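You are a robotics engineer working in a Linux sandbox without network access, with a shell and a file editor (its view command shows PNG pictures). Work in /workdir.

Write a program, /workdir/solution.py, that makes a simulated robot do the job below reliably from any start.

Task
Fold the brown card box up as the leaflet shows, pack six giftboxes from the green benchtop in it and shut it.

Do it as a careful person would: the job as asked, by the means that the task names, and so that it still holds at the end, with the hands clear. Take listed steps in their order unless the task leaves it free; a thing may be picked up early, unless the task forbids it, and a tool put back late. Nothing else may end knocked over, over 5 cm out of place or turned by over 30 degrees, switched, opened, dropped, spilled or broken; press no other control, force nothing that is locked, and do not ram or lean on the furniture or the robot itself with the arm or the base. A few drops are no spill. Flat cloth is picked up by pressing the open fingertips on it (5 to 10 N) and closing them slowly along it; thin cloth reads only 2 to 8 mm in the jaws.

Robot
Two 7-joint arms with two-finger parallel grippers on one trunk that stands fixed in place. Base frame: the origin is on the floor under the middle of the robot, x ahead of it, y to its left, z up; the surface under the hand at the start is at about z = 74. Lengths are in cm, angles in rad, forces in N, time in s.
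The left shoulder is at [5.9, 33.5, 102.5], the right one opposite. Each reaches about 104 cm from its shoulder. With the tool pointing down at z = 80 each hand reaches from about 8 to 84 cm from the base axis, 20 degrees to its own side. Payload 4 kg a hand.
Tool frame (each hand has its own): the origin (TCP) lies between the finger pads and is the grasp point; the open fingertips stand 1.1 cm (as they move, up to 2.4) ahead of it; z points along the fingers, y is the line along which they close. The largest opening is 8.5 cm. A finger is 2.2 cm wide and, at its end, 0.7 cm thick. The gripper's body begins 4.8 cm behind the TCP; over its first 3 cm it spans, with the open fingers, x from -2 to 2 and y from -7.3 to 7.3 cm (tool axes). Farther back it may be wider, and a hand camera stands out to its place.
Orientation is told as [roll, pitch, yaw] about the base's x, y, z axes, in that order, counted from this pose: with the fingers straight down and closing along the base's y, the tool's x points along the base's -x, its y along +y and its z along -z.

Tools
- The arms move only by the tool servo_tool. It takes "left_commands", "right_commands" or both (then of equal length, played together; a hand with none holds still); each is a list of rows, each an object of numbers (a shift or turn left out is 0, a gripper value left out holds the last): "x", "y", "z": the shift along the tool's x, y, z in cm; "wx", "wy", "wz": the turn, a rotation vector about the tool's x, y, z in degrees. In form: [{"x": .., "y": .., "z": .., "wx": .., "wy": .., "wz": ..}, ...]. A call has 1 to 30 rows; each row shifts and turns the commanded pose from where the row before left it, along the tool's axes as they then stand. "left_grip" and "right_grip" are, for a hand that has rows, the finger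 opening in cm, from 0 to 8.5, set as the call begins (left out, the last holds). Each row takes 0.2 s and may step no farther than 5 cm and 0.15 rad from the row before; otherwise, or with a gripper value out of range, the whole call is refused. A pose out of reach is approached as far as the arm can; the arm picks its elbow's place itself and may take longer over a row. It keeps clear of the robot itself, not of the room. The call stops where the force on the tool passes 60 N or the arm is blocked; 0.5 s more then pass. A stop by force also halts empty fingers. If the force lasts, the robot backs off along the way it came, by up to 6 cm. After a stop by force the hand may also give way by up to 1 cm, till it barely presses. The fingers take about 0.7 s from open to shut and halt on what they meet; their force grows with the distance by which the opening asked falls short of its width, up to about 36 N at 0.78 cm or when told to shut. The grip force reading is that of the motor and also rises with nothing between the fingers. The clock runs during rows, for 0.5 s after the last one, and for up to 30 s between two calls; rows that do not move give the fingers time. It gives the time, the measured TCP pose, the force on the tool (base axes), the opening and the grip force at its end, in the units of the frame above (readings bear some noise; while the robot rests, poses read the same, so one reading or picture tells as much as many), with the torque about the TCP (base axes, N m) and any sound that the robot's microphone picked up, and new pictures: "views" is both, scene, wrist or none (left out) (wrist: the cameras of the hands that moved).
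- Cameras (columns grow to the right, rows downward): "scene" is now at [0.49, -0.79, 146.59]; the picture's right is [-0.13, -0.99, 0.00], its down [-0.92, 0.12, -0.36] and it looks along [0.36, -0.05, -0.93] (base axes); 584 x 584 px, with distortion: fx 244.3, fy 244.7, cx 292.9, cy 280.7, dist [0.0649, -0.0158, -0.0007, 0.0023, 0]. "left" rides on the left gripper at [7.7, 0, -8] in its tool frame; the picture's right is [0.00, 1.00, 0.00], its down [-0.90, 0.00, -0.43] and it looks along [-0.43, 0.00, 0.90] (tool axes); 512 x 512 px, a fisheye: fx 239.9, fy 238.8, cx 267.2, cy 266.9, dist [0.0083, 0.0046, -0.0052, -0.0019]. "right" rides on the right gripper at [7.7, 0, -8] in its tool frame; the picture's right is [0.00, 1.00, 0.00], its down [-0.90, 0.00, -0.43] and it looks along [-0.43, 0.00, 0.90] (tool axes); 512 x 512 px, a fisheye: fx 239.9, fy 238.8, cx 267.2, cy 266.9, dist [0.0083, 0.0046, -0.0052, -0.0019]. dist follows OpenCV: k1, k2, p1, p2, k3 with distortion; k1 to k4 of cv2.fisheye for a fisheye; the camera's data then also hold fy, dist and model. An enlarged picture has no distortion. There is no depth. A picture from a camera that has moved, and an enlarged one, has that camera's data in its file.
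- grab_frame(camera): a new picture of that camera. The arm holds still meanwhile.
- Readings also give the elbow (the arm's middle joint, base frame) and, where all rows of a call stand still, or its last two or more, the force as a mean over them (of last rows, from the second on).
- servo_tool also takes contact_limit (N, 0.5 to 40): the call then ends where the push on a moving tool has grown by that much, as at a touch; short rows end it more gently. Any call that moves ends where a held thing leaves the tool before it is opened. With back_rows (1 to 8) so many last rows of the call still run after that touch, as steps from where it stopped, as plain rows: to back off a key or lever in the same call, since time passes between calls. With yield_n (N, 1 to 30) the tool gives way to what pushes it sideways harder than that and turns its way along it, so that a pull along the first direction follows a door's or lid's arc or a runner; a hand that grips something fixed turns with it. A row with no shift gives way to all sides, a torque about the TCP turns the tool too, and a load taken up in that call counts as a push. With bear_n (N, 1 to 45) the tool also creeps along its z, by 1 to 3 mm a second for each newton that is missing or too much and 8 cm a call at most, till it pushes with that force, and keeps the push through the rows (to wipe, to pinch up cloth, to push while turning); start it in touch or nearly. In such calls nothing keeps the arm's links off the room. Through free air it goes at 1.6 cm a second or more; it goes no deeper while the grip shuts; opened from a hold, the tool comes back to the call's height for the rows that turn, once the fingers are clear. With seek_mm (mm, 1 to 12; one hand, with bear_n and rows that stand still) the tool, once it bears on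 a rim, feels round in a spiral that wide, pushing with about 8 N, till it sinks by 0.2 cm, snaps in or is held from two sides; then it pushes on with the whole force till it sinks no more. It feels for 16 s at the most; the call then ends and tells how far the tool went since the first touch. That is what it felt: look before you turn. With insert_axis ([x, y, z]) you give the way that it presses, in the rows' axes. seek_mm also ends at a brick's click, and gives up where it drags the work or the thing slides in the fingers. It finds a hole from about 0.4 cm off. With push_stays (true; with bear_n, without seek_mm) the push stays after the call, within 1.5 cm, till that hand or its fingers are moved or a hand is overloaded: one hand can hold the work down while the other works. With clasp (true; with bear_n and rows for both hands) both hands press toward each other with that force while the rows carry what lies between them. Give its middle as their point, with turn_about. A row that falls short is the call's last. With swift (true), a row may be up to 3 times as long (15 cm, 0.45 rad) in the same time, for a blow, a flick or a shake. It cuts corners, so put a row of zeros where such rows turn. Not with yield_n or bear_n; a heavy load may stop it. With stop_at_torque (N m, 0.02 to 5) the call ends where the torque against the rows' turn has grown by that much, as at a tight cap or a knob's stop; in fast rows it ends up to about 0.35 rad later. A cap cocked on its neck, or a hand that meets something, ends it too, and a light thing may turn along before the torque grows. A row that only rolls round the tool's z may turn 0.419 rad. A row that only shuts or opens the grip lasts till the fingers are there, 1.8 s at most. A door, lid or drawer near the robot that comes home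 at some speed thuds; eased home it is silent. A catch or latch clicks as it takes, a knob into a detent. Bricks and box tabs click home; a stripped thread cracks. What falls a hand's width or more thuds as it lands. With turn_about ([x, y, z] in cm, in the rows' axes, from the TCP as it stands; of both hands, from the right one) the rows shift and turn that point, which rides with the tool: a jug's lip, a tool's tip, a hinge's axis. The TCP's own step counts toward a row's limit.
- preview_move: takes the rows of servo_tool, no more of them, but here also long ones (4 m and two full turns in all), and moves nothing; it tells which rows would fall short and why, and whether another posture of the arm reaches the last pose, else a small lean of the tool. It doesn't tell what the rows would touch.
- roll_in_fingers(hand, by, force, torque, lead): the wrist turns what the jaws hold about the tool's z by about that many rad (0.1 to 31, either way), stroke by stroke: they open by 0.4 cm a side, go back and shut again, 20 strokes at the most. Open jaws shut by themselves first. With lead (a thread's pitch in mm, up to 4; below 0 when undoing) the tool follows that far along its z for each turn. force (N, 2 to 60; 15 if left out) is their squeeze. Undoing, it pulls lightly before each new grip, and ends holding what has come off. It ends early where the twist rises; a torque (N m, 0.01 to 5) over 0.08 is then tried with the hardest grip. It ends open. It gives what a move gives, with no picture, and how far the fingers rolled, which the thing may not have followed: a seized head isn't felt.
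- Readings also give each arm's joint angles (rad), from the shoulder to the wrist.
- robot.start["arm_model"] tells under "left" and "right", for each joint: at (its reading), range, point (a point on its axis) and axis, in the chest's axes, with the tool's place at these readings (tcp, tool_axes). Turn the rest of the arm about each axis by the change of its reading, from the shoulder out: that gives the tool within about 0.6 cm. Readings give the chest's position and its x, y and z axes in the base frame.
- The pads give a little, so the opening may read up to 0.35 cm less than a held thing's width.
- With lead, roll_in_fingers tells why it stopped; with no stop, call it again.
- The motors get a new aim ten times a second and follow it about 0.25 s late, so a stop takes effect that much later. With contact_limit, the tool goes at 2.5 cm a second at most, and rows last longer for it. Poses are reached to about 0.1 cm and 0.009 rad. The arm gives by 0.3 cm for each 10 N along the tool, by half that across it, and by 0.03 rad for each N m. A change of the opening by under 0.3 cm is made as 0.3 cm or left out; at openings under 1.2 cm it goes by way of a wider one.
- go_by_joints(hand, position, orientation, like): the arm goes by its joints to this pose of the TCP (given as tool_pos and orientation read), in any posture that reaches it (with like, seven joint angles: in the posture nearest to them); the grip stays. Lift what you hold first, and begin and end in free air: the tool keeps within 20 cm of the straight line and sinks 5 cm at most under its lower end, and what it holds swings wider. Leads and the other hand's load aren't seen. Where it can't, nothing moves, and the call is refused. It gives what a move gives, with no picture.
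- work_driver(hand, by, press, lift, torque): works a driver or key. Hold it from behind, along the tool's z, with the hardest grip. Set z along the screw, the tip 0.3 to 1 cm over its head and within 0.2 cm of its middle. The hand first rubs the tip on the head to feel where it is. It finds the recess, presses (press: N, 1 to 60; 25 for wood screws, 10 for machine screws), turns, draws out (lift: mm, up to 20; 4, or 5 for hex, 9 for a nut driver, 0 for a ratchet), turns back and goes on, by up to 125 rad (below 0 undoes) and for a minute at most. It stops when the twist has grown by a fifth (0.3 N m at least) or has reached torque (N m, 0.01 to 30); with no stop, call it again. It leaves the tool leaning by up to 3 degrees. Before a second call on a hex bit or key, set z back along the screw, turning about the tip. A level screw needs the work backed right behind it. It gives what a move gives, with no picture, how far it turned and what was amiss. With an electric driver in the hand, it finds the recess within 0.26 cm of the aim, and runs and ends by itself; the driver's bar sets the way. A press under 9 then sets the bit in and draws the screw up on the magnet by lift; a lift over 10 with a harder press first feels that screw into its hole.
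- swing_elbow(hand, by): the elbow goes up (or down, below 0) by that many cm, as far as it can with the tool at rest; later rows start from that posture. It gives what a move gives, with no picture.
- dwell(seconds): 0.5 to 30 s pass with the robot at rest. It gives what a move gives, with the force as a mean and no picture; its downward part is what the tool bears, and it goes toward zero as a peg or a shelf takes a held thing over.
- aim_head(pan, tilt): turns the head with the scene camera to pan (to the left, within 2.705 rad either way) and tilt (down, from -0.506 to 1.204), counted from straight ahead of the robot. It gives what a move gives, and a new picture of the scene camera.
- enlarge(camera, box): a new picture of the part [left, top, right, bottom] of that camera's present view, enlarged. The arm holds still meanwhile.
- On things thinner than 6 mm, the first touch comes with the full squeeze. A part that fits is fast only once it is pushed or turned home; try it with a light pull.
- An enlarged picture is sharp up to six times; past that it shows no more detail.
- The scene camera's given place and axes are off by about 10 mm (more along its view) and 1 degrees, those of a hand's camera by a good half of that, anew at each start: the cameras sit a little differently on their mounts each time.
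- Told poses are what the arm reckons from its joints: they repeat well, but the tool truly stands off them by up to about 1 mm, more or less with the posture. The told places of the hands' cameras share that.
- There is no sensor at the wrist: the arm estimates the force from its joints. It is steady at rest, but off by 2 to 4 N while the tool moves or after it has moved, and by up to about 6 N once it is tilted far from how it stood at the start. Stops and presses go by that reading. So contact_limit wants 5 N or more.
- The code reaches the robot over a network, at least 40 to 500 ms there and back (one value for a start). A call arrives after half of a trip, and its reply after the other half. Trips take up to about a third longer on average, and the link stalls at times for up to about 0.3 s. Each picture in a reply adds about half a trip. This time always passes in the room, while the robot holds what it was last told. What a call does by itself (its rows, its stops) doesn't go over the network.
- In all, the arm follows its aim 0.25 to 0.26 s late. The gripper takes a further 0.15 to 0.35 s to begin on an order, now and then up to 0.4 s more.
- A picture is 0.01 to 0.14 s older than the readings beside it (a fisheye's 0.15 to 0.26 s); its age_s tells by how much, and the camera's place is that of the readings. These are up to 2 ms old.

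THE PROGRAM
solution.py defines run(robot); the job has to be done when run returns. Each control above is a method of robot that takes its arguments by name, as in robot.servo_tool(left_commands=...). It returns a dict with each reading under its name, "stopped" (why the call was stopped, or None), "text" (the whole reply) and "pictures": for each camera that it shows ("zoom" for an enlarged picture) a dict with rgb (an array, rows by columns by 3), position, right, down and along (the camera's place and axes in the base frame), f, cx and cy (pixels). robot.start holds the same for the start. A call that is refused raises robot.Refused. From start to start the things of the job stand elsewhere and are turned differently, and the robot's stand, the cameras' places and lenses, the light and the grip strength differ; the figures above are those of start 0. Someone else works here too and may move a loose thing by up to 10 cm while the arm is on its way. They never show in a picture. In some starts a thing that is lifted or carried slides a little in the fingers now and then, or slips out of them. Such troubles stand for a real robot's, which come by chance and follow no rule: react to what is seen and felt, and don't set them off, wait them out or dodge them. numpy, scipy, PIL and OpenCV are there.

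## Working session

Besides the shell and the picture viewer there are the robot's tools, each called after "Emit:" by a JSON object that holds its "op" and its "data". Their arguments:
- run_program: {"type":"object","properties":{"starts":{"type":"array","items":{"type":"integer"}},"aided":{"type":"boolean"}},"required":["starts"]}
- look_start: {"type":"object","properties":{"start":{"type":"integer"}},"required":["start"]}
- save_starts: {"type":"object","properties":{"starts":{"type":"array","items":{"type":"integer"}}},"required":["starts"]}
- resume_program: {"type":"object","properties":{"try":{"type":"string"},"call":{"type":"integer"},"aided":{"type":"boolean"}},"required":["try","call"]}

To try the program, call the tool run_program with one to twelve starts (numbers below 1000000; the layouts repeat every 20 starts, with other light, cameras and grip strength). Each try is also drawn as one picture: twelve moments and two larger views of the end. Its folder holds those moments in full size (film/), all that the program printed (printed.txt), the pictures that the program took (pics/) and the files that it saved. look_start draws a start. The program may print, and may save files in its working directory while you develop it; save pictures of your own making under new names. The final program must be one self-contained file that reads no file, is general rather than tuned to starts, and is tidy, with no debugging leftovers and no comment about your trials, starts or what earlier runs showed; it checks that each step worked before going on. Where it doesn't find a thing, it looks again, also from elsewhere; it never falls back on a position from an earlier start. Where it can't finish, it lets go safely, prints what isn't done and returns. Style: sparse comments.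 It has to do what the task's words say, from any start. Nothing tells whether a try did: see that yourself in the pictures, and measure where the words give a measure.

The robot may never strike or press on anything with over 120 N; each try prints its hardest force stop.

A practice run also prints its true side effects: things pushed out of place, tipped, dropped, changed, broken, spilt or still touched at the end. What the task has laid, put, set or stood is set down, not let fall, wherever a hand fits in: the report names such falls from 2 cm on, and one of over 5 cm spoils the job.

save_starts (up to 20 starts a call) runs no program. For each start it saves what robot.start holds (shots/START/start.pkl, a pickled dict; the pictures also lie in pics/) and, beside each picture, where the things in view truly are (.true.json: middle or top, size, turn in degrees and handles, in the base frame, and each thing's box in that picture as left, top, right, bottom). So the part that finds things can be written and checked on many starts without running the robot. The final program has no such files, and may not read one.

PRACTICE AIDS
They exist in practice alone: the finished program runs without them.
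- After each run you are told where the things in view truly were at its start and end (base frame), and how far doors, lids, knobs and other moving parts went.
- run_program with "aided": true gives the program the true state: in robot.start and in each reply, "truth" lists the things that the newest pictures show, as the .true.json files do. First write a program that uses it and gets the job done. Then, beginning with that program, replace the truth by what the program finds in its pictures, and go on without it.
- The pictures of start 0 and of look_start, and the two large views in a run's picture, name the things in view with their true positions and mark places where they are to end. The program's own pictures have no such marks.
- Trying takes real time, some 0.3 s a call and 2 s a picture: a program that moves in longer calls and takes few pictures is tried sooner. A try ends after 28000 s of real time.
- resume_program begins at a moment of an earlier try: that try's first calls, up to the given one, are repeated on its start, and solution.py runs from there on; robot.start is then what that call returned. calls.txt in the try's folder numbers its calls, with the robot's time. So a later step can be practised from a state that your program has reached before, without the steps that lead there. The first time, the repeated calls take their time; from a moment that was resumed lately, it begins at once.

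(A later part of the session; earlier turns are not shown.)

```bash
cd /workdir; cat src/a_base.py
```

```text
"""Fold a roll-end mailer box, pack six giftboxes in it and shut it.

Poses are fingertip poses in the box's frame: u toward the lid, v to the left, z up from the bench (cm, degrees).
A hand, and the side of the box next to it, is named by its sign: +1 left, -1 right.
"""
from contextlib import suppress
from functools import partial

import cv2
import numpy as np
from scipy import ndimage
from scipy.spatial.transform import Rotation

X, Y, Z = np.eye(3)
DOWN = np.diag([-1.0, 1.0, -1.0])
NAME = {1: 'left', -1: 'right'}
BOTH = (1, -1)
POSTURE = [-0.2, 0.45, -0.65, 1.45, 0.3, 1.35, 2.6]  # the elbow out, and the wrist free to turn the hand inward
ramp = np.interp


class Blocked(Exception):
    """A move was stopped, fell short or missed; the step can be tried again."""


class GiveUp(Exception):
    """A step could not be done."""


def vec(*a):
    return np.array(a, float)


def cs(deg):
    return np.cos(np.radians(deg)), np.sin(np.radians(deg))


def rot(axis, deg):
    return cv2.Rodrigues(np.asarray(axis, float) * np.radians(deg))[0]


def rotvec(R):
    return Rotation.from_matrix(R).as_rotvec()


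def aim(fwd=0, side=0, yaw=0):
    """Tool pointing down, its body leaning toward the robot by fwd and to the left by side."""
    return rot(X, -side) @ rot(Y, -fwd) @ rot(Z, yaw) @ DOWN


def padded(path, count):
    return path + path[-1:] * (count - len(path))


def tip_length(opening):
    return np.sqrt(5.75 ** 2 - (opening / 2 - 0.57) ** 2) - 3.3


def stand_off(normal, R):
    """How far the shut fingertips, with the ledge behind them, reach toward a face with this normal."""
    x, y, z = normal @ R
    return 1.1 * abs(x) + max(0.6 * abs(y), 1.3 * abs(y) + 0.7 * z)


def hand_room(tip, R, opening, points):
    """Room between points and the fingers, their links, the wrist and the camera; below 0 where they meet."""
    local = (points - tip) @ R
    local[:, 1] = np.abs(local[:, 1])
    parts = (((-1.1, -1, -4.3), (1.1, opening / 2 + 1.3, 0)), ((-2.2, -9, -10), (2.2, 6.3, -4.3)),
             ((-4.7, -9, -30), (4.7, 4.7, -10)), ((0, -9, -14), (10.5, 3.5, -7.5)))
    return min(np.maximum(low - local, local - high).max(1).min() for low, high in parts)


class Arms:
    """Turns fingertip paths in the box's frame into servo rows."""

    def __init__(self, robot):
        self.robot, self.reply = robot, robot.start
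        self.command = {h: self.tool(h) for h in BOTH}
        self.grip = {h: float(np.clip(self.width(h), 0, 8.5)) for h in BOTH}
        self.shoulder = {h: vec(*robot.start['chest position']) + robot.start['arm_model'][NAME[h]]['point'][1]
                         for h in BOTH}
        self.origin, self.axes, self.heard = vec(0, 0, 0), np.eye(3), ''

    def tool(self, h):
        turn = Rotation.from_euler('xyz', self.reply[NAME[h] + '_orientation']).as_matrix()
        return vec(*self.reply[NAME[h] + '_tool_pos']), turn @ DOWN

    def resync(self, hands):
        self.command.update({h: self.tool(h) for h in hands})

    def width(self, h):
        return self.reply[NAME[h] + '_width']

    def force(self, h):
        return vec(*self.reply[NAME[h] + '_force']) @ self.axes

    def to_base(self, tip, R, opening=0):
        R = self.axes @ R
        return self.origin + self.axes @ np.asarray(tip, float) - R[:, 2] * tip_length(opening), R

    def from_base(self, p, R, opening=0):
        return (p + R[:, 2] * tip_length(opening) - self.origin) @ self.axes, self.axes.T @ R

    def pose(self, h, commanded=False):
        return self.from_base(*(self.command[h] if commanded else self.tool(h)), self.grip[h])

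    def margin(self, h, tip, R):
        """Room, in cm, that a pose leaves to the arm's reach, its wrist's bend and the mast."""
        p, R = self.to_base(tip, R)
        wrist = p - 31 * R[:, 2] - self.shoulder[h]
        far = np.linalg.norm(wrist)
        out = wrist / far
        up = Z - out * out[2]
        up /= np.linalg.norm(up)
        along = np.clip((42.1 ** 2 - 31.4 ** 2 + far ** 2) / (2 * far), -42, 42)
        elbows = [along * out + np.sqrt(42.1 ** 2 - along ** 2) * rot(out, a) @ up for a in (-28, 0, 28)]
        bend = min(np.arccos(np.clip((wrist - e) @ R[:, 2] / 31.4, -1, 1)) for e in elbows)
        mast = min(np.hypot(*(p - 31 * R[:, 2])[:2]), np.hypot(*(p - 15 * R[:, 2])[:2]) - 3)
        return min(far - 24.3, 72.5 - far, (2.04 - bend) * 25, mast - 10)

    def rank(self, options, paths):
        """The options whose paths leave enough room, then the others by the room that they leave."""
        return sorted(options, key=lambda option: -min(
            4, *(self.margin(h, *pose) for h, path in paths(*option).items() for pose in path)))

    def in_reach(self, paths):
        count = max(map(len, paths.values()))
        poses = {h: [self.to_base(*pose) for pose in padded(path, count)] for h, path in paths.items()}
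        try:
            return 'fall short' not in self.robot.preview_move(**self.commands(poses))['text']
        except self.robot.Refused:
            return False

    def choose(self, options, paths):
        options = self.rank(options, paths)
        return next((option for option in options[:10] if self.in_reach(paths(*option))), options[0])

    def commands(self, poses):
        call = {}
        for h, path in poses.items():
            changes = [np.r_[(q - p) @ R, np.degrees(rotvec(R.T @ Q))] for (p, R), (q, Q) in zip([self.command[h]] + path, path)]
            call[NAME[h] + '_commands'] = [dict(zip(('x', 'y', 'z', 'wx', 'wy', 'wz'), c.tolist())) for c in changes]
        return call

    def rows(self, h, path, step):
        poses, (p, R) = [], self.command[h]
        for tip, turn in path:
            q, Q = self.to_base(tip, turn, self.grip[h])
            w = rotvec(R.T @ Q)
            n = int(np.ceil(max(np.linalg.norm(q - p) / step, np.linalg.norm(w) / 0.14, 0.5)))
            poses += [(p + (q - p) * k / n, R @ rot(w, np.degrees(k / n))) for k in range(1, n + 1)]
            p, R = q, Q
        return poses

    def play(self, paths, grip=None, step=4.0, carrying=False, **limits):
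        if grip is not None:
            self.grip.update({h: float(grip) for h in paths})
        poses = {h: self.rows(h, path, step) for h, path in paths.items()}
        count, first = max(map(len, poses.values())), 0
        poses = {h: padded(p, count) for h, p in poses.items()}
        while first < count:
            part = {h: p[first:first + 30] for h, p in poses.items()}
            grips = {NAME[h] + '_grip': float(grip) for h in part if grip is not None and first == 0}
            self.reply = self.robot.servo_tool(**self.commands(part), **grips, **limits)
            self.command.update({h: p[-1] for h, p in part.items()})
            self.heard += str(self.reply.get('heard', ''))
            if 'left the tool' in (self.reply['stopped'] or '') and not carrying:
                # Card sliding out from between the fingers is no reason to stop, nor to ease the other hand's press.
                gaps = sum(np.linalg.norm([q - self.tool(h)[0] for q, _ in part[h]], axis=1) for h in part)
                rest = {h: [self.from_base(*pose, self.grip[h]) for pose in poses[h][first + int(gaps.argmin()):]]
                        if h in poses else [self.pose(h, True)] for h in BOTH}
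                self.resync(BOTH)
                return self.play(rest, None, step, **limits)
            self.check(poses)
            first += 30

    def check(self, hands):
        def short(h):
            (p, R), (q, Q) = self.command[h], self.tool(h)
            return (np.linalg.norm(p - q) > 0.8 + 0.1 * np.linalg.norm(self.force(h))
                    or np.linalg.norm(rotvec(R.T @ Q)) > 0.12)

        if self.reply['stopped'] or any(map(short, hands)):
            self.resync(BOTH if self.reply['stopped'] else hands)
            raise Blocked(self.reply['stopped'] or 'a hand fell short')

    def move(self, h, path, grip=None, step=4.0, **options):
        self.play({h: path}, grip, step, **options)

    def wait(self, seconds):
        self.reply = self.robot.dwell(seconds=seconds)

    def untwist(self, h):
        """A wrist that is flipped or wound up drives the elbow inward; change the posture, well above the bench."""
        if min(self.reply[NAME[h] + '_joint angles'][5:]) < 0:
            high = self.shoulder[h] + vec(32, -8 * h, 3)
            tip, R = self.from_base(high, aim(0, 0, 30 * h), self.grip[h])
            self.move(h, [self.lifted(h, tip[2] - 8), (tip, R)])
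            with suppress(self.robot.Refused):
                self.reply = self.robot.go_by_joints(hand=NAME[h], position=high.tolist(),
                                                     orientation=[0, 0, np.radians(30 * h)], like=POSTURE)
            self.check([h])

    def lifted(self, h, z):
        tip, R = self.pose(h, True)
        return vec(tip[0], tip[1], max(z, tip[2])), R

    def press(self, h, spot, R, newtons, sideways=0.04):
        """Set the shut fingertips on a spot and press, without dragging it."""
        tip = vec(*spot) + Z * stand_off(Z, R)
        self.move(h, [(tip + 4 * Z, R)] + [(tip + 0.7 * Z, R)] * 2, grip=0, step=2.5)
        zero = self.force(h)
        tip = tip - 0.55 * Z
        for last in (False, False, True):
            self.move(h, [(tip, R)] * 2, step=0.3)
            felt = self.force(h) - zero
            if not last:
                gain = sideways * np.clip(newtons / max(felt[2], 5), 1, 2.5)
                tip = tip + vec(gain * felt[0], gain * felt[1], -0.036 * (newtons - felt[2]))
        if felt[2] < 0.5 * newtons:
            raise Blocked('found nothing to press on')
        return self.pose(h)[0][2] - stand_off(Z, R)
```

```bash
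cd /workdir; cat src/b_eyes.py
```

```text
CARD, HALF = 0.25, 0.125
BASE_U, BASE_V, EAR_U, WING_V = 7.15, 10.15, 6.85, 9.7
WALL, RIM, LID = 3.91, 4.075, 13.28
GIFTS, GIFT, GIFT_HEIGHT = 6, 4.2, 1.6
BENCH = 74.0  # roughly; it is measured before the work begins
CARD_TINT = vec(0.26, 0.205)  # log(R/G) and log(G/B) of the card, less those of the bench


def mirrored(*corners):
    return corners + tuple((u, -v) for u, v in corners[::-1])


def slab(corners, low, high):
    """Points round the lower and the upper face of a flat piece, anticlockwise."""
    corners = vec(*corners)
    if cv2.contourArea(corners.astype(np.float32), True) < 0:
        corners = corners[::-1]
    ring = np.vstack([np.linspace(a, b, int(np.linalg.norm(b - a) / 0.6) + 1, endpoint=False)
                      for a, b in zip(corners, np.roll(corners, -1, 0))])
    return np.stack([np.c_[ring, np.full(len(ring), z)] for z in (low, high)])


def blank_panels():
    """Each panel's parent, a point on its crease, the way it lies from there, and its outline."""
    yield 'tilt', None, X * BASE_U, -X, mirrored((-BASE_U, BASE_V), (BASE_U, BASE_V))
    yield 'front wall', 'tilt', X * -BASE_U, -X, mirrored((-11.1, BASE_V), (-BASE_U, BASE_V))
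    yield 'wall top', 'front wall', X * -11.1, -X, mirrored((-11.75, 9.9), (-11.1, 9.9))
    yield 'inner wall', 'wall top', X * -11.75, -X, mirrored(
        (-15.55, 3.7), (-15.85, 4.1), (-15.85, 7), (-15.55, 7.4), (-15.55, 9.57), (-11.75, 9.85))
    yield 'back wall', 'tilt', X * BASE_U, X, mirrored((BASE_U, BASE_V), (11.06, BASE_V))
    yield 'lid', 'back wall', X * 11.06, X, mirrored((11.06, WING_V), (24.34, WING_V))
    yield 'lid flap', 'lid', X * 24.34, X, mirrored((24.34, 9.25), (27.4, 8.03))
    for h in BOTH:
        side, flip = NAME[h] + ' side', vec(1, h)
        yield side, 'tilt', Y * h * BASE_V, Y * h, flip * [(-EAR_U, BASE_V), (EAR_U, BASE_V), (EAR_U, 14.05), (-EAR_U, 14.05)]
        for end, name, tip in ((-1, ' front ear', 11.9), (1, ' back ear', 11.42)):
            yield NAME[h] + name, side, X * end * EAR_U, X * end, vec(end, h) * [
                (EAR_U, 10.45), (tip, 10.45), (tip, 12.9), (tip - 1.9, 13.85), (EAR_U, 13.85)]
        yield NAME[h] + ' lid wing', 'lid', Y * h * WING_V, Y * h, flip * [
            (11.55, WING_V), (23.5, WING_V), (22.6, 12.8), (15.1, 12.8), (13.15, 11.85), (12.05, 10.85)]


PANELS = {name: (parent, crease + HALF * Z, np.cross(way, Z), slab(outline, 0, CARD))
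          for name, parent, crease, way, outline in blank_panels()}
GIFT_SLAB = slab(mirrored((-GIFT / 2, GIFT / 2), (GIFT / 2, GIFT / 2)), 0.3, GIFT_HEIGHT)
TUMBLES = (40, 0), (65, 0), (90, 0), (0, GIFT_HEIGHT)  # a giftbox's pitch, and the height of what it lies on
NEAR_TRAY = slab(mirrored((-9, 23), (10, 23)), 0, RIM)
STOPS = {'tilt': 90, 'front wall': 96, 'back wall': 96, 'lid': 102}
POSE = {'x': 2, 'y': 2, 'yaw': 5}
MOUNT = {h: {(h, i): 0.5 if i < 3 else 0.7 for i in range(6)} for h in BOTH}


def panel_frames(box):
    frames = {None: (rot(Z, box['yaw']), position(box))}
    for name, (parent, crease, axis, _) in PANELS.items():
        (R, t), turn = frames[parent], rot(axis, box[name])
        frames[name] = R @ turn, t + R @ (crease - turn @ crease)
    return frames


def box_slabs(box):
    frames = panel_frames(box)
    return [panel[3] @ frames[name][0].T + frames[name][1] for name, panel in PANELS.items()]


def gift_slabs(gift):
    R = rot(Z, gift['yaw']) @ rot(Y, gift['pitch'])
    return [(GIFT_SLAB - Z * GIFT_HEIGHT / 2) @ R.T + position(gift) + Z * GIFT_HEIGHT / 2]


def sample(image, pixels):
    return ndimage.map_coordinates(image, [pixels[..., 1], pixels[..., 0]], order=1)


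class Shot:
    """A hand camera's picture, with each pixel's vote (-1 to 1) for being card and for being giftbox."""

    def __init__(self, hand, picture, opening):
        self.hand, self.picture = hand, picture
        self.axes = np.column_stack([picture[k] for k in ('right', 'down', 'along')])
        rgb = cv2.GaussianBlur(picture['rgb'].astype(np.float32), (0, 0), 0.7)
        self.light = np.log(rgb + 4)
        tint = self.light[..., :2] - self.light[..., 1:]
        lit = tint[rgb.max(2) > 70]
        counts = ndimage.gaussian_filter(np.histogram2d(*lit.T, 100, [(-0.3, 0.7)] * 2)[0], 1.5)
        a, b = np.round(CARD_TINT * 100).astype(int)
        both = counts[:38, :60] * (np.sqrt(counts[a:a + 38, b:b + 60]) + 0.01)
        tint -= np.argwhere(both == both.max())[0] / 100 - 0.295
        seen = np.clip((rgb.max(2) - 38) / 20, 0, 1)
        self.gift = seen * np.clip((tint[..., 0] - tint[..., 1] - 0.5) / 0.2, -1, 1)
        bright = self.light[..., 0] - np.median(self.light[np.abs(tint).max(2) < 0.04, 0])
        self.cream = np.min([tint[..., 0] - 0.07, 0.11 - tint[..., 1], 0.3 * (bright - 0.2)], 0) / 0.03
        warm = np.clip(3 * (tint @ vec(1, 2) / (CARD_TINT @ vec(1, 2)) - 0.5), -1, 1)
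        self.card = seen * warm * np.clip((0.4 - tint[..., 0] + tint[..., 1]) / 0.15, 0, 1)
        rows, columns = np.indices(seen.shape)
        top = ramp(np.abs(columns - picture['cx']) / picture['f'], [0.18, 0.4, 0.95] + opening * vec(0.067, 0.06, 0.02),
                   [0.05, 0.27, 0.5])
        gripper = (rows - picture['cy']) / picture['f'] > top
        self.card[gripper] = np.maximum(self.card[gripper], 0)

    def count_undersides(self, box):
        """Let patches of cream that lie wholly near the tray vote for giftbox, too."""
        R, t = panel_frames(box)[None]
        patches = ndimage.label(ndimage.binary_opening(self.cream > 0, np.ones((2, 2))))[0]
        elsewhere = np.r_[0, patches[self.silhouette([NEAR_TRAY @ R.T + t], box) == 0]]
        both = np.where(np.isin(patches, elsewhere), self.gift, 1)
        self.gift = ndimage.grey_closing(both, 5)

    def project(self, points, state):
        p, mount = self.picture, [state[key] for key in MOUNT[self.hand]]
        ray = (points - p['position'] - self.axes @ mount[:3]) @ self.axes @ rot(mount[3:], 1)
        off = np.hypot(ray[..., 0], ray[..., 1]) + 1e-9
        angle = np.minimum(np.arctan2(off, ray[..., 2]), 1.45)
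        angle = angle * np.polyval([*p['dist'][::-1], 1], angle ** 2)
        return ray[..., :2] * (angle / off)[..., None] * (p['f'], p['fy']) + (p['cx'], p['cy'])

    def silhouette(self, slabs, state):
        mask = np.zeros(self.card.shape, np.uint8)
        for low, high in (self.project(s, state) for s in slabs):
            for share in np.linspace(0, 1, min(int(np.abs(high - low).max()) // 2 + 2, 12)):
                cv2.fillPoly(mask, [np.round(16 * (low + share * (high - low))).astype(np.int32)], 1, shift=4)
        return mask

    def edges(self, slabs, state, layer, reach):
        """The slabs' outline points, their normals, and how far off along these the picture has its edge."""
        mask, rings = self.silhouette(slabs, state), [self.project(s, state) for s in slabs]
        start, end = np.hstack(rings), np.hstack([np.roll(ring, -1, 1) for ring in rings])
        middle, normal = (start + end) / 2, (end - start)[0] @ [[0, -1], [1, 0]]
        length = np.linalg.norm(normal, axis=1)
        normal /= length[:, None] + 1e-9
        centre, thick = middle.mean(0), np.abs(((middle[1] - middle[0]) * normal).sum(1))[:, None] / 2 + 2.5
        ahead, behind = (sample(mask, centre + way * thick * normal) for way in (1, -1))
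        normal *= np.where(ahead > 0, -1, 1)[:, None]
        index = np.flatnonzero((ahead * behind == 0) & (length > 1.5))
        face, normal = (((middle[1] - middle[0]) * normal).sum(1) > 0)[index].astype(int), normal[index]
        middle = middle[face, index]
        steps = np.arange(-reach - 3, reach + 3.1, 0.5)
        votes = sample(getattr(self, layer), middle[:, None] + steps[:, None] * normal[:, None])
        runs = ndimage.uniform_filter1d(votes, 5, axis=1)
        inside, outside = runs[:, 2:-10], runs[:, 10:-2]
        best = (inside - outside - 0.3 * np.abs(steps[6:-6]) / reach).argmax(1)
        rows = np.arange(len(best))
        window = votes[rows[:, None], best[:, None] + np.arange(13)]
        offset = steps[best + 6] + window.sum(1) / 4 - (window[:, :2].mean(1) + window[:, -2:].mean(1)) * 13 / 8
        clear = (inside[rows, best] > 0.5) & (outside[rows, best] < -0.5)
        return (face[clear], index[clear]), normal[clear], offset[clear]


def fit(shots, state, model, spread, layer='card', reaches=(14, 7, 4, 3)):
    """Adjust the keys of spread, each by about its value there, till the model's outline lies on the pictures' edges."""
    state, keys, scale = dict(state), list(spread), vec(*spread.values())
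    moved = np.zeros(len(keys))

    def middles(state):
        return np.hstack([(s + np.roll(s, -1, 1)) / 2 for s in model(state)])

    for reach in np.repeat(reaches, 2):
        found = [shot.edges(model(state), state, layer, reach) for shot in shots]
        trials = [state] + [{**state, key: state[key] + 0.01} for key in keys]
        depth = np.array([np.concatenate([(shot.project(points[which], trial) * normal).sum(1)
                                          for shot, (which, normal, _) in zip(shots, found)])
                          for trial, points in zip(trials, map(middles, trials))])
        slopes, offset = (depth[1:] - depth[0]).T * scale / 0.01, np.concatenate([f[2] for f in found])
        step = np.zeros(len(keys))
        for _ in range(4):
            weighted = slopes.T * 0.3 / (1 + ((offset - slopes @ step) / (0.3 * reach)) ** 2)
            step = np.linalg.solve(weighted @ slopes + np.eye(len(keys)), weighted @ offset - moved)
        moved += step
        state.update({key: state[key] + change for key, change in zip(keys, step * scale)})
    return state


def overlap(shots, state, model, layer='card'):
    """The votes within the model's outline: their sum, and their share of all that are cast there."""
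    votes = np.concatenate([getattr(shot, layer)[shot.silhouette(model(state), state) > 0] for shot in shots])
    return votes.sum(), votes.sum() / (np.abs(votes).sum() + 200)


def search(shots, box, far, turns):
    """Rough poses, best first, that put the panels on card and their surroundings off it."""
    here = {**box, 'x': 0, 'y': 0, 'yaw': 0}
    on = np.vstack([(s[1, ::5] - s[1].mean(0)) * 0.75 + s[1].mean(0) for s in box_slabs(here)])
    ring = np.vstack([slab(mirrored((-7 - d, 10 + d), (27 + d, 10 + d)), box['z'], 0)[0, ::5] for d in (2, 5.5, 10)])
    shifts = np.stack(np.meshgrid(*[np.arange(-far, far + 0.1, 1.5)] * 2, [0]), -1).reshape(-1, 1, 3) + (box['x'], box['y'], 0)
    scores = np.zeros((len(turns), len(shifts)))
    for shot in shots:
        covered = cv2.dilate(shot.silhouette(box_slabs(box), box), np.ones((9, 9)))
        off = ring[sample(covered, shot.project(ring @ rot(Z, box['yaw']).T + (box['x'], box['y'], 0), box)) == 0]
        for row, turn in zip(scores, turns):
            for points, sign in ((on, 1), (off, -1)):
                votes = sample(shot.card, shot.project(points @ rot(Z, box['yaw'] + turn).T + shifts, box))
                row += sign * votes.sum(1) / max(len(points), 1)
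    best = np.argsort(-scores.max(1))[:3]
    return [{**box, 'yaw': box['yaw'] + turns[k], **dict(zip('xy', shifts[scores[k].argmax(), 0]))} for k in best]


def settle(shots, box, free):
    """The box that best explains the pictures, near a guess; the angles named in free may be far from it."""
    box = fit(shots, box, box_slabs, POSE, reaches=(14, 7))
    for name in free:
        guess = box[name]
        box[name] = max(np.r_[guess, 0:STOPS.get(name, 150) + 1:6], key=lambda angle: (
            overlap(shots, {**box, name: angle}, box_slabs)[0] - 2 * abs(angle - guess)))
    loose = {name: 2 for name in PANELS if box[name] and name not in free}
    fitted = fit(shots, box, box_slabs, {**POSE, **loose, **dict.fromkeys(free, 10)}, reaches=(10, 5, 3))
    return {**fitted, **{name: box[name] for name in loose}}


def best_of(shots, boxes):
    """The first of the boxes that explains the pictures about as well as any."""
    scores = vec(*[overlap(shots, box, box_slabs)[0] for box in boxes])
    return boxes[np.flatnonzero(scores >= scores.max() - 30)[0]]


def locate(shots, box, free, far, turns):
    return best_of(shots, [settle(shots, guess, free) for guess in [box] + search(shots, box, far, turns)])


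def ear_angle(shots, box, name):
    """Inside the box an ear has no outline against the bench, but its cut edge shows as a dark line."""
    end, h = np.sign(PANELS[name][3][0, 0, :2])
    tip = np.abs(PANELS[name][3][0, :, 0]).max()
    u = np.linspace(EAR_U + 0.8, tip - 0.2, 30)
    edge = np.c_[end * u, h * ramp(u, [tip - 1.9, tip], [13.85, 12.9]), np.full(30, HALF)]
    dark = [cv2.morphologyEx(shot.light[..., 0], cv2.MORPH_BLACKHAT, np.ones((9, 9))) for shot in shots]
    R, t = panel_frames(box)['tilt']
    slot = slab([(-6.8, 3.5 * h), (-6.8, 7.7 * h), (-6, 7.7 * h), (-6, 3.5 * h)], 0, CARD) @ R.T + t
    dark = [image * (1 - shot.silhouette([slot], box)) for shot, image in zip(shots, dark)]

    def darkness(angle):
        R, t = panel_frames({**box, name: angle})[name]
        return sum(np.sqrt(sample(image, shot.project(edge @ R.T + t, box))).mean() for shot, image in zip(shots, dark))

    return max(range(-40, 151, 2), key=darkness)


def fit_gift(shots, box, gift, others=(), **spread):
    """A giftbox's pose near a guess, and how well (0 to 1) the pictures bear it out."""
    beside = [s for other in others for s in gift_slabs(other)]
    state = fit(shots, {**box, **gift}, lambda g: gift_slabs(g) + beside, {'x': 1, 'y': 1, 'yaw': 10, **spread}, 'gift',
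                (8, 4, 3))
    filled = overlap(shots, state, gift_slabs, 'gift')[1]
    offsets = np.concatenate([shot.edges(gift_slabs(state), state, 'gift', 4)[2] for shot in shots])
    return {key: state[key] for key in gift}, filled, (np.abs(offsets) < 1.5).sum() / len(shots) / GIFT_SLAB.shape[1]


def explained(shots, box, gift, others=()):
    """The votes that this giftbox alone accounts for; those against it may be owed to shade or a wall, and count less."""
    beside = [s for other in others for s in gift_slabs(other)]
    return sum(np.maximum(shot.gift, -0.3)[shot.silhouette(gift_slabs(gift), box) > shot.silhouette(beside, box)].sum()
               for shot in shots)


def tumbled(shots, box, flat, others):
    """A giftbox that has slipped may lean, stand on edge or lie on another; the way that best explains the pictures."""
    shifts = np.stack(np.meshgrid(*[np.arange(-3, 3.1, 0.3)] * 2, [0]), -1).reshape(-1, 1, 1, 3)
    ways = [flat]
    for pitch, under in TUMBLES:
        c, s = cs(pitch)
        z = flat['z'] + under + (GIFT * s + GIFT_HEIGHT * (c - 1)) / 2
        guesses = [{**flat, 'z': z, 'pitch': pitch, 'yaw': yaw} for yaw in range(0, 360, 15)]
        rims = np.array([gift_slabs(guess)[0].reshape(-1, 3) for guess in guesses])
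        tops = (0.85 * rims + 0.15 * rims.mean(1, keepdims=True))[:, np.argsort(-rims[0, :, 2], kind='stable')[:30:2]]
        votes = sum(sample(shot.gift, shot.project(tops + shifts, box)).mean(2) for shot in shots)
        shift, k = np.unravel_index(ndimage.uniform_filter1d(votes, 2, 1, mode='wrap').argmax(), votes.shape)
        ways.append({**guesses[k], **dict(zip('xy', shifts[shift, 0, 0, :2] + (flat['x'], flat['y'])))})

    scores = vec(*[explained(shots, box, way, others) for way in ways])
    return ways[scores.argmax()] if scores[0] < 0.85 * scores.max() > 100 else flat


def spot_gifts(shots, box, slipped, cell=0.3, far=42):
    """The giftboxes round the box and in it."""
    steps = np.arange(-far, far, cell)
    grid = np.stack(np.meshgrid(steps + box['x'], steps + box['y'], box['z'] + GIFT_HEIGHT, indexing='ij'), -1)[:, :, 0]
    votes, weights = 0, 1e-12
    for shot in shots:
        vote, ray = sample(shot.gift, shot.project(grid, box)), shot.picture['position'] - grid
        walled_off = in_tray(box, grid) != in_tray(box, grid + ray * (RIM - GIFT_HEIGHT) / ray[..., 2:])
        weight = np.abs(vote) * ~(walled_off & (vote < 0)) / np.linalg.norm(ray, axis=2) ** 4
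        votes, weights = votes + vote * weight, weights + weight
    votes = np.maximum(votes / weights, 0).astype(np.float32)
    patch = np.stack(np.meshgrid(*[np.arange(-12, 13) * cell] * 2, indexing='ij'), -1)
    scores = []
    for yaw in range(0, 90, 10):
        out = np.abs(patch @ rot(Z, yaw)[:2, :2]).max(2) - GIFT / 2
        inside, ring = out < 0, (out > 0) & (out < 0.7)
        scores.append(cv2.filter2D(votes, -1, inside / inside.sum() - 0.5 * ring / ring.sum()))
    yaws, scores, guesses = 10.0 * np.argmax(scores, 0), np.max(scores, 0), []
    scores[in_tray(box, grid, 7)] += 0.15 * slipped
    while scores.max() > 0.35 and len(guesses) < 14:
        at = np.unravel_index(scores.argmax(), scores.shape)
        packed = in_tray(box, grid[at])
        guesses.append({'x': grid[at][0], 'y': grid[at][1], 'z': box['z'] + CARD * packed, 'yaw': yaws[at], 'pitch': 0})
        scores[np.linalg.norm(grid - grid[at], axis=2) < 3.8] = 0
    gifts = []
    for k, guess in enumerate(guesses):
        others = gifts + guesses[k + 1:]
        shot = max(shots, key=lambda s: overlap([s], {**box, **guess}, gift_slabs, 'gift')[0])
        flat, filled, rim = fit_gift([shot], box, guess, others)
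        jumbled = slipped and in_tray(box, position(flat), 7)
        gift = tumbled(shots, box, flat, others) if jumbled else flat
        if gift is not flat or filled > 0.35 and rim > 0.3 or jumbled and filled > 0.6:
            gifts.append(gift)

    def own_share(gift):
        return explained(shots, box, gift, [g for g in gifts if g is not gift]) / max(explained(shots, box, gift), 1)

    while slipped and gifts and min(map(own_share, gifts)) < 0.35:
        gifts.remove(min(gifts, key=own_share))
    return gifts


def position(thing):
    return vec(thing['x'], thing['y'], thing['z'])


def in_tray(box, points, margin=0):
    return (np.abs((points - position(box)) @ rot(Z, box['yaw']))[..., :2] < vec(BASE_U, BASE_V) + margin).all(-1)


def apart(a, b, per_degree=0.0):
    return np.hypot(a['x'] - b['x'], a['y'] - b['y']) + per_degree * abs(a['yaw'] - b['yaw'])


class Eyes:
    """Keeps track of the box's pose and crease angles, of the cameras' mounts and of the giftboxes."""

    def __init__(self, robot, arms):
        self.robot, self.arms, self.gifts, self.slipped = robot, arms, [], False
        self.shots = [self.shot(h, robot.start) for h in BOTH]
        self.box = dict.fromkeys(['yaw', *PANELS, *MOUNT[1], *MOUNT[-1]], 0.0)
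        x, y, _ = np.mean([arms.tool(h)[0] for h in BOTH], 0)
        self.box.update(x=x, y=y, z=BENCH)

    def shot(self, h, reply):
        shot = Shot(h, reply['pictures'][NAME[h]], self.arms.width(h))
        if self.slipped:
            shot.count_undersides(self.box)
        return shot

    def grab(self):
        self.shots = [self.shot(h, self.robot.grab_frame(camera=NAME[h])) for h in BOTH]
        return self.shots

    def explain(self, guess, free, wide):
        if wide:
            return locate(self.shots, guess, free, 27, range(-48, 49, 6))
        box = settle(self.shots, guess, free)
        if apart(box, guess, 0.2) > 1 or overlap(self.shots, box, box_slabs)[1] < 0.88:
            return locate(self.shots, guess, free, 12, range(-30, 31, 5))
        return box

    def track(self, free=(), wide=False, sprung=()):
        """Find the box in the last pictures, and measure the angles named in free; tells whether it was found.

        sprung lists the angles that the box may have instead, if the last fold has not held.
        """
        ears = [name for name in free if name.endswith('ear')]
        guesses = [self.box] + [{**self.box, **angles} for angles in sprung]
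        box = best_of(self.shots, [self.explain(guess, [n for n in free if n not in ears], wide) for guess in guesses])
        if overlap(self.shots, box, box_slabs)[1] < 0.55:
            return False
        for name in ears:
            box[name] = ear_angle([s for s in self.shots if name.startswith(NAME[s.hand])], box, name)
        for gift in self.gifts:
            if gift['z'] > self.box['z'] + HALF and in_tray(self.box, position(gift)):
                turn = box['yaw'] - self.box['yaw']
                x, y, _ = position(box) + rot(Z, turn) @ (position(gift) - position(self.box))
                gift.update(x=x, y=y, yaw=gift['yaw'] + turn)
        self.box.update(box)
        return True

    def calibrate(self, shots, **spread):
        """Fit the cameras' mounts to several views of the flat blank; tells whether all the views agree."""
        box = fit(shots, self.box, box_slabs, {**POSE, **MOUNT[1], **MOUNT[-1], **spread})
        agreed = all(overlap([shot], box, box_slabs)[1] > 0.85 for shot in shots)
        if agreed:
            self.box.update(box)
        return agreed

    def find_gifts(self, shots):
        """Those seen now, and those seen before whose places may be hidden."""
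        seen = spot_gifts(shots, self.box, self.slipped)
        hidden = [g for g in self.gifts if all(apart(g, s) > 3 for s in seen)]
        hidden.sort(key=lambda g: -overlap(shots, {**self.box, **g}, gift_slabs, 'gift')[1])
        self.gifts = seen + hidden[:max(GIFTS - len(seen), 0)]
        return seen

    def forget(self, gift):
        self.gifts = [g for g in self.gifts if apart(g, gift) > 2]
```

```bash
cd /workdir; sed -n 1,360p src/c_job.py
```

```text
TRIES = 4
SLOTS = [(3.1, 0), (3.1, 5.9), (-2.4, 5.9), (-2.4, -5.9), (3.1, -5.9), (-2.4, 0)]  # in the left hand's order
FOOTPRINT = vec(*[(u, v) for u in (-2.1, 0, 2.1) for v in (-2.1, 0, 2.1)], *mirrored((-1.1, 3.4), (1.1, 3.4)))


class Job:
    def __init__(self, robot):
        self.arms = Arms(robot)
        self.eyes = Eyes(robot, self.arms)
        self.box = self.eyes.box
        self.holder = self.home = None
        self.set_frame()

    # Looking and holding

    def set_frame(self):
        self.arms.origin = vec(self.box['x'], self.box['y'], self.box['z'])
        self.arms.axes = rot(Z, self.box['yaw'])

    def local(self, points):
        return (points - self.arms.origin) @ self.arms.axes

    def place(self, gift):
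        u, v, _ = self.local(position(gift))
        return u, v, gift['yaw'] - self.box['yaw']

    def clearance(self, spots, gifts):
        """Room between spots (u, v) and these giftboxes."""
        room = 9.0
        for u, v, yaw in map(self.place, gifts):
            out = np.abs((np.asarray(spots) - (u, v)) @ rot(Z, yaw)[:2, :2]) - GIFT / 2
            room = min(room, out.max(1).min())
        return room

    def headroom(self):
        return max(10, max(s[..., 2].max() for s in box_slabs(self.box)) - self.box['z'] + 1.5)

    def park(self, hands, u, higher=0):
        z = self.headroom()

        def perch(h, u, fwd):
            return {h: [(vec(u, 15 * h, z + 2 + higher), aim(fwd, 12 * h))]}

        options = [(u - nearer, fwd) for nearer in (0, 4, 8) for fwd in (0, 10)]
        best = {h: self.arms.rank([(h, *option) for option in options], perch)[0] for h in hands}
        self.arms.play({h: [self.arms.lifted(h, z)] + 3 * perch(*best[h])[h] for h in hands})
        self.arms.resync(hands)

    def look(self, u, free=(), sprung=()):
        self.holder = None
        for h in BOTH:
            with suppress(Blocked):
                self.arms.untwist(h)
        for higher in (0, 10, 20):
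            with suppress(Blocked):
                self.park(BOTH, u, higher)
            shots = self.eyes.grab()
            if self.eyes.track(free, higher > 0, sprung):
                self.set_frame()
                return self.eyes.find_gifts(shots)
        raise GiveUp('the box is not to be seen')

    def glance(self):
        """Make sure, from where the hands are, that the box is still in its place."""
        before = dict(self.box)
        self.eyes.grab()
        found = self.eyes.track()
        self.set_frame()
        if not found or apart(self.box, before, 0.2) > 1.5:
            raise Blocked('the box has moved')

    def hold(self, h, u, v, fwd=0, newtons=34, height=CARD):
        R, z = aim(fwd, 20 * h), self.headroom()
        self.arms.move(h, [self.arms.lifted(h, z), ((u, v, z), R)], grip=0)
        self.holder = h
        self.arms.press(h, (u, v, height), R, newtons)
        self.glance()

    def retreat(self):
        """Let go of the card and draw back, all but the hand that holds the box down."""
        arms = self.arms
        for h in BOTH:
            tip, R = arms.pose(h)
            if tip[2] < self.headroom() and h != self.holder:
                grip = min(arms.width(h) + 1.5, 8.5) if arms.width(h) > arms.grip[h] + 0.1 else None
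                with suppress(Blocked):
                    arms.move(h, [(tip, R)] * 4 + [(tip - 7 * R[:, 2], R)], grip=grip, step=1.5)

    def view(self, u, v, z, fwd, side, yaw):
        with suppress(Blocked):
            self.arms.play({h: [((u, v * h, z), aim(fwd, side * h, yaw * h))] * 3 for h in BOTH}, grip=0)
        return self.eyes.grab()

    def survey(self):
        """Measure the blank, the bench's height, and how the cameras sit on the hands."""
        arms, eyes = self.arms, self.eyes
        for h in BOTH:
            arms.untwist(h)
        if self.home is None and not eyes.track(wide=True):
            self.view(0, 18, 30, 0, 0, 0)
            if not eyes.track(wide=True):
                raise Blocked('no blank in view')
        self.set_frame()
        self.home = arms.origin
        views = [self.view(10, 14, 13, 12, 25, 10), self.view(2, 13, 13, 0, 5, 70), self.view(8, 14, 16, 0, 12, 0)]
        if not (eyes.track() and eyes.calibrate(sum(views, []), z=1)):
            raise Blocked('the views disagree')
        self.set_frame()
        heights = []
        for h in BOTH:
            R = aim(0, 15 * h)
            arms.move(h, [((1, 6 * h, 10), R)])
            heights.append(arms.press(h, (1, 6 * h, CARD), R, 12))
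            self.park([h], 8)
        self.box['z'] += np.mean(heights) - 0.2
        eyes.calibrate(sum(views, []))
        self.set_frame()
        self.home = arms.origin
        for shots in views:
            eyes.find_gifts(shots)

    # Sides and wings

    def panel_paths(self, h, u, hinge, length, fwd):
        """Fingertip poses that lift a flat panel by its edge, and that bend it over."""
        root, out = vec(u, hinge * h, 0), Y * h
        lift = Z * 1.1 * abs(cs(fwd)[1])

        def flat(gap, z, lean=0):
            return root + out * (length + gap) + Z * z + lift, aim(fwd, lean * h)

        def under(a, r, lean, push=0.0, dz=0.0):
            (c, s), R = cs(a), aim(fwd, lean * h)
            v, z = r * c + HALF * s - 0.06 * push * c, HALF + r * s - HALF * c - 0.03 * push * s + dz
            return root + out * v + Z * z + lift + R[:, 1] * 0.6 * h, R

        def over(a):
            (c, s), R = cs(a), aim(fwd, ramp(a, [90, 150], [30, 10]) * h)
            normal, spot = out * s - Z * c, root + Z * HALF + (length - 0.6) * (out * c + Z * s)
            return spot + normal * (HALF + stand_off(normal, R) - 0.3), R

        return flat, under, over

    def raise_panel(self, h, name, places, hinge, length, top):
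        def paths(u, fwd):
            flat, under, over = self.panel_paths(h, u, hinge, length, fwd)
            return {h: [flat(2.3, 0), flat(1.5, 0, 20), under(45, length, 30), over(top)],
                    -h: [((u, -3.5 * h, 0), aim(fwd, -20 * h))]}

        def room(u):
            spots = [(u + du, (hinge + length + dv) * h) for du in (-1.2, 0, 1.2) for dv in (0, 1.2, 2.4, 3.6)]
            return min(self.clearance(spots, self.eyes.gifts), 0.5)

        arms, places = self.arms, sorted(places, key=room, reverse=True)
        u, fwd = arms.choose([(u, fwd) for fwd in (0, -10, 10) for u in places], paths)
        flat, under, over = self.panel_paths(h, u, hinge, length, fwd)
        self.hold(-h, u, -3.5 * h, fwd, 42)
        if self.box[name] < 15:
            # Coming down over the card and sliding out moves any giftbox that lies too close.
            arms.move(h, [flat(-1.2, self.headroom()), flat(-1.2, 2.5)], grip=0)
            arms.move(h, [flat(-1.2, 0.75), flat(2.3, 0.75), flat(1.2, 0.75)], step=0.8)
            arms.move(h, [flat(1.05, -0.15), flat(-0.8, -0.15)], step=0.4)
            arms.move(h, [under(a, length - 0.1, ramp(a, [8, 30], [0, 20]), 21, ramp(a, [0, 20, 60], [-0.1, -0.15, -0.3]))
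                          for a in np.linspace(2, 60, 29)])
            arms.move(h, [under(42, length + 0.1, 20), flat(1.55, 1.6, 20), flat(1.35, 0.38, 20)], step=0.7)
        else:
            arms.move(h, [flat(1.55, self.headroom(), 20), flat(1.55, 2.5, 20), flat(1.35, 0.38, 20)], grip=0, step=2)
        arms.move(h, [flat(0.25, 0.38, 20)] + [
            under(a, length - 0.6, ramp(a, [20, 45], [20, 30]), dz=ramp(a, [20, 60], [-0.45, -0.3]))
            for a in range(24, 61, 4)], step=0.4)
        # A crease springs back a long way, and less after it has been held.
        arms.move(h, [over(a) for a in np.linspace(70, top, 18)])
        arms.wait(8)
        tip, R = over(75)
        arms.move(h, [over(a) for a in np.linspace(top, 75, 12)] + [(tip + 1.5 * h * Y, R)])
        self.box[name] = 90

    def raise_side(self, h):
        self.raise_panel(h, NAME[h] + ' side', (0, 1.5, -1.5, 3, -3, 4.5, -4.5), BASE_V, 3.9, 153)
        self.box.update({NAME[h] + ' front ear': -18, NAME[h] + ' back ear': -18})

    def raise_wing(self, h):
        self.raise_panel(h, NAME[h] + ' lid wing', (17.5, 19, 16, 20.5), WING_V, 3.0, 155)

    # Ears

    def fold_ear(self, h, end, top=160):
        def sweep(a, inward, z=0.65):
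            c, s = cs(a)
            along, normal = vec(end * c, -h * s, 0), vec(end * s, h * c, 0)
            tip = vec(end * EAR_U, 10.2 * h, z) + 3.2 * along + (HALF + 1.1 * abs(s) + 1.3 * abs(c)) * normal
            return tip, aim(0, -h * max(inward, ramp(a, [90, 140], [0, 8])))

        arms = self.arms
        inward, = arms.choose([(0,), (8,), (14,)], lambda lean: {h: [sweep(a, lean) for a in (-24, 30, 90)]})
        entry, R = vec(5.5 * end, (12.5 + 3.5 * cs(inward)[1]) * h, 0.65), sweep(-24, inward)[1]
        arms.move(h, [arms.lifted(h, 6.5), (entry + 6 * Z, R), (entry + 2 * Z, R)], grip=0, step=2.5)
        arms.move(h, [(entry, R)] + [sweep(a, inward) for a in np.linspace(-24, top, 22)], step=0.8)
        arms.wait(5)
        arms.move(h, [sweep(a, inward) for a in np.linspace(top, 65, 12)[1:]] + [sweep(65, inward, 6.5)], step=1.5)

    def fold_ears(self, h):
        self.hold(-h, 0, -3.5 * h)
        for end, name in ((1, ' back ear'), (-1, ' front ear')):
            if self.box[NAME[h] + name] < 80:
                self.fold_ear(h, end)
                self.box[NAME[h] + name] = 90

    # Tilting the box by its sides, so that the bench bends a crease

    def tilt_poses(self, holds, motion, back=0.0):
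        """A hold is the end that stays down, the hand's lean and its u; a motion lists angles and shifts along u."""
        paths = {}
        for h, (end, lean, place) in holds.items():
            pivot, R = vec(end * BASE_U, 0, HALF), aim(end * lean)
            grasp = vec(place, 0, 1.3 if lean < 42 else 1.9) - back * R[:, 2] - pivot
            paths[h] = [(pivot + rot(Y, end * a) @ grasp + vec(shift, h * BASE_V, -ramp(a, [0, 15], [0, 0.2])),
                         rot(Y, end * a) @ R) for a, shift in motion]
        return paths

    def plan_tilt(self, plans):
        """Of several motions, each with the holds that suit it, one that is in reach and a hold for each hand."""
        def paths(motion, holds):
            first, last = (self.tilt_poses(holds, [pose], 8) for pose in (motion[0], motion[-1]))
            return {h: first[h] + path + last[h] for h, path in self.tilt_poses(holds, motion[::3]).items()}

        options = []
        for motion, holds in plans:
            left, right = (self.arms.rank([(motion, {h: hold}) for hold in holds], paths)[:2] for h in BOTH)
            options += [(motion, {**a, **b}) for _, a in left for _, b in right]
        return self.arms.choose(options, paths)

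    def take_sides(self, holds, start):
        above, near, on = (self.tilt_poses(holds, [start], back) for back in (8, 0.3, 0))
        self.arms.play({h: above[h] * 3 for h in BOTH}, grip=3.6)
        self.glance()
        self.arms.play(near, step=1, contact_limit=15)
        self.arms.play({h: on[h] * 4 for h in BOTH}, grip=0)
        if not all(0.12 < self.arms.width(h) < 0.7 for h in BOTH):
            raise Blocked('missed the sides')

    def swing(self, paths):
        """Carry the box along both hands' paths; if that is stopped, take it back the way it came."""
        try:
            self.arms.play(paths, carrying=True)
        except Blocked:
            reached = np.argmin([np.linalg.norm(tip - self.arms.pose(1)[0]) for tip, _ in paths[1]])
            self.arms.play({h: path[reached::-1] for h, path in paths.items()})
            raise

    def tilt(self, plans):
        motion, holds = self.plan_tilt(plans)
        peak = np.argmax([a for a, _ in motion]) or len(motion)
        self.take_sides(holds, motion[0])
        self.swing(self.tilt_poses(holds, motion[:peak + 1]))
        if motion[peak + 1:]:
            self.arms.wait(8)
            self.arms.play(self.tilt_poses(holds, motion[peak:]))
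        above, near = (self.tilt_poses(holds, motion[-1:], back) for back in (8, 0.3))
        self.arms.play({h: near[h] * 3 for h in BOTH}, grip=3)
        self.arms.play(above, step=2)
        self.box['x'], self.box['y'] = (self.arms.origin + self.arms.axes[:, 0] * motion[-1][1])[:2]
        self.set_frame()

    def lift_front(self, top=72):
        angles = np.r_[np.linspace(0, top, 22), np.linspace(top, 0, 19)[1:]]
        holds = [(-1, lean, 0) for lean in (30, 20, 40, 10, 50)]
        self.tilt([([(a, shift * (a / top) ** 1.5) for a in angles], holds) for shift in (8, 4, 12, 0, 16)])
        self.box.update({'front wall': 36, 'left side': 89, 'right side': 89})

    # The double front wall

    def front_paths(self, h, limit, side):
        """Poses that crease the wall top and that roll the inner wall in; the wrist stays behind u = limit."""
        def turn(u, lean):
            lean = min(lean, np.degrees(np.arcsin(np.clip((u - limit) / 33.4, 0, 1))))
            return aim(lean, side * h, 90 * h), lean

        def shut(u, z):
            R, lean = turn(u, 25)
            return vec(u - ramp(u, [-14, -9], [0.04, 0]) * (25 - lean), 0, z), R

        def bend(a):
            # Sliding toward the crease keeps the front wall from tipping in onto the ears.
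            c, s = cs(a)
            along, normal = vec(s, 0, c), vec(-c, 0, s)
            spot = vec(-7.3, 0, RIM) + ramp(a, [20, 85], [3.6, 2.7]) * along
            R, _ = turn(spot[0] - 1, 25)
            return spot + normal * (HALF + stand_off(normal, R) - ramp(a, [0, 60], [-0.3, 0.35])), R

        def pad(u, z, lean, opening=4.2):
            """The far pad's tip at (u, z); with the opening below 0, the near pad's."""
            R, lean = turn(u - opening / 2, lean)
            return vec(u, 0, z) - opening / 2 * vec(cs(lean)[0], 0, cs(lean)[1]), R

        return shut, bend, pad

    def lock_front(self):
        def paths(h, limit, side):
            shut, bend, pad = self.front_paths(h, limit, side)
            return {h: [shut(-16.5, 2.6), shut(-16.5, 9), shut(-8.3, 6.9), pad(-10, 9, 30), pad(-5, 5, 30)],
                    -h: [((4, -3 * h, 0), aim(-15, -20 * h))]}

        arms = self.arms
        h, limit, side = arms.choose(
            [(h, limit, side) for limit in (-31, -27, -24, -21) for side in (0, -8, 8) for h in BOTH], paths)
        shut, bend, pad = self.front_paths(h, limit, side)
        self.hold(-h, 4, -3 * h, -15, 36)
        arms.move(h, [((-8, 10 * h, 13), shut(-16.5, 9)[1]), shut(-12, 12)], grip=0)
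        if self.box['front wall'] < 68:
            arms.heard = ''

        if self.box['inner wall'] < 30:
            arms.move(h, [shut(-16.5, 10), shut(-16.5, 2.6)])
            arms.move(h, [shut(*spot) for spot in ((-14.3, 2.8), (-12.8, 4), (-11.2, 5.2), (-9.9, 6.1))], step=0.5)
            arms.move(h, [bend(a) for a in range(0, 91, 3)], step=0.5)
            arms.wait(8)
            arms.move(h, [bend(a) for a in np.linspace(90, 40, 9)[1:]] + [shut(-7.5, 8.5), shut(-10.5, 9.5)], step=0.8)
            arms.move(h, [pad(-10.3, 9.5, 30), pad(-10, 6.6, 30)], grip=4.2, step=1.5)
            arms.move(h, [pad(u, z, 30) for u, z in ((-7.5, 6.6), (-5.2, 5.8), (-4.2, 5.05), (-3.85, 4.3))], step=0.4)
            arms.move(h, [pad(-3.75, 3.2, 25)], step=0.3)
        else:
            # An inner wall that has sprung out again is curled already; the near pad stands the front wall up.
            arms.move(h, [pad(-11, z, 30, -4.2) for z in (8, 8, 8, 3)], grip=4.2, step=1.5)
            arms.move(h, [pad(u, z, 30, -4.2) for u, z in ((-9.3, 3), (-8.2, 3.4), (-7.1, 3.55))], step=0.3)
            arms.move(h, [pad(-7.1, 3.55, 30, -3.3)] * 2 + [pad(-7.25, 3.4, 0, -3.3)], grip=3.3, step=0.3)
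        self.box.update({'front wall': 90, 'wall top': 90, 'inner wall': 90})
        if arms.width(h) > 4.6:
            raise Blocked('a finger gave way')

        # The tabs only scrape over the base if the inner wall is pinched by its very edge.
        R = pad(0, 0, 0)[1]
        arms.move(h, [pad(-4.2, 2.3, 0, 3.3)], grip=3.3, step=0.3)
        arms.move(h, [pad(-4.15, 0.35, 0, 3.3)] * 3, step=0.3)
        low = 0.4 + 1.1 * abs(cs(side)[1])
        for opening, u in ((2.6, -6), (1.9, -6.45), (1.3, -6.75), (0, -6.95)):
            arms.move(h, [((u, 0, low), R)] * 4, grip=opening, step=0.3)
        for u in (-6.95, -7.1, -7.3, -7.5):
            if arms.width(h) > 1.15:
                arms.move(h, [((u, 0, low), R)] * 15, step=0.3)
        if arms.width(h) > 1.15:
            arms.move(h, [((-6.7, 0, 0.9), R)] * 4, grip=5)
            raise Blocked('the inner wall has jammed')
        arms.move(h, [((-6.7, 0, 0.7), R)] * 3, grip=1.3)
        arms.move(h, [((-6.7, 0, 0.9), R)] * 3 + [((-6.8, 0, 7), R)], grip=2.5, step=1)
        for v in (0, 5 * h):
            if arms.heard.count('click') < 2:
                arms.move(h, [((-6.5, v, 6.5), R)] * 3 + [((-6.5, v, 4.8), R)], grip=0)
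                arms.move(h, [((-6.5, v, 2.8), R)] * 3, step=0.15)
                arms.move(h, [((-6.5, v, 7), R)], step=0.5)
        if arms.heard.count('click') < 2:
            raise Blocked('the tabs did not click')

    # Back wall and lid flap

    def raise_back(self, top=88, stay=47):
        """Tilting the tray up bends the back wall, and leaves the lid flat on the bench for its wings."""
        begin = self.box['tilt'] if self.box['tilt'] > 8 else 0
```

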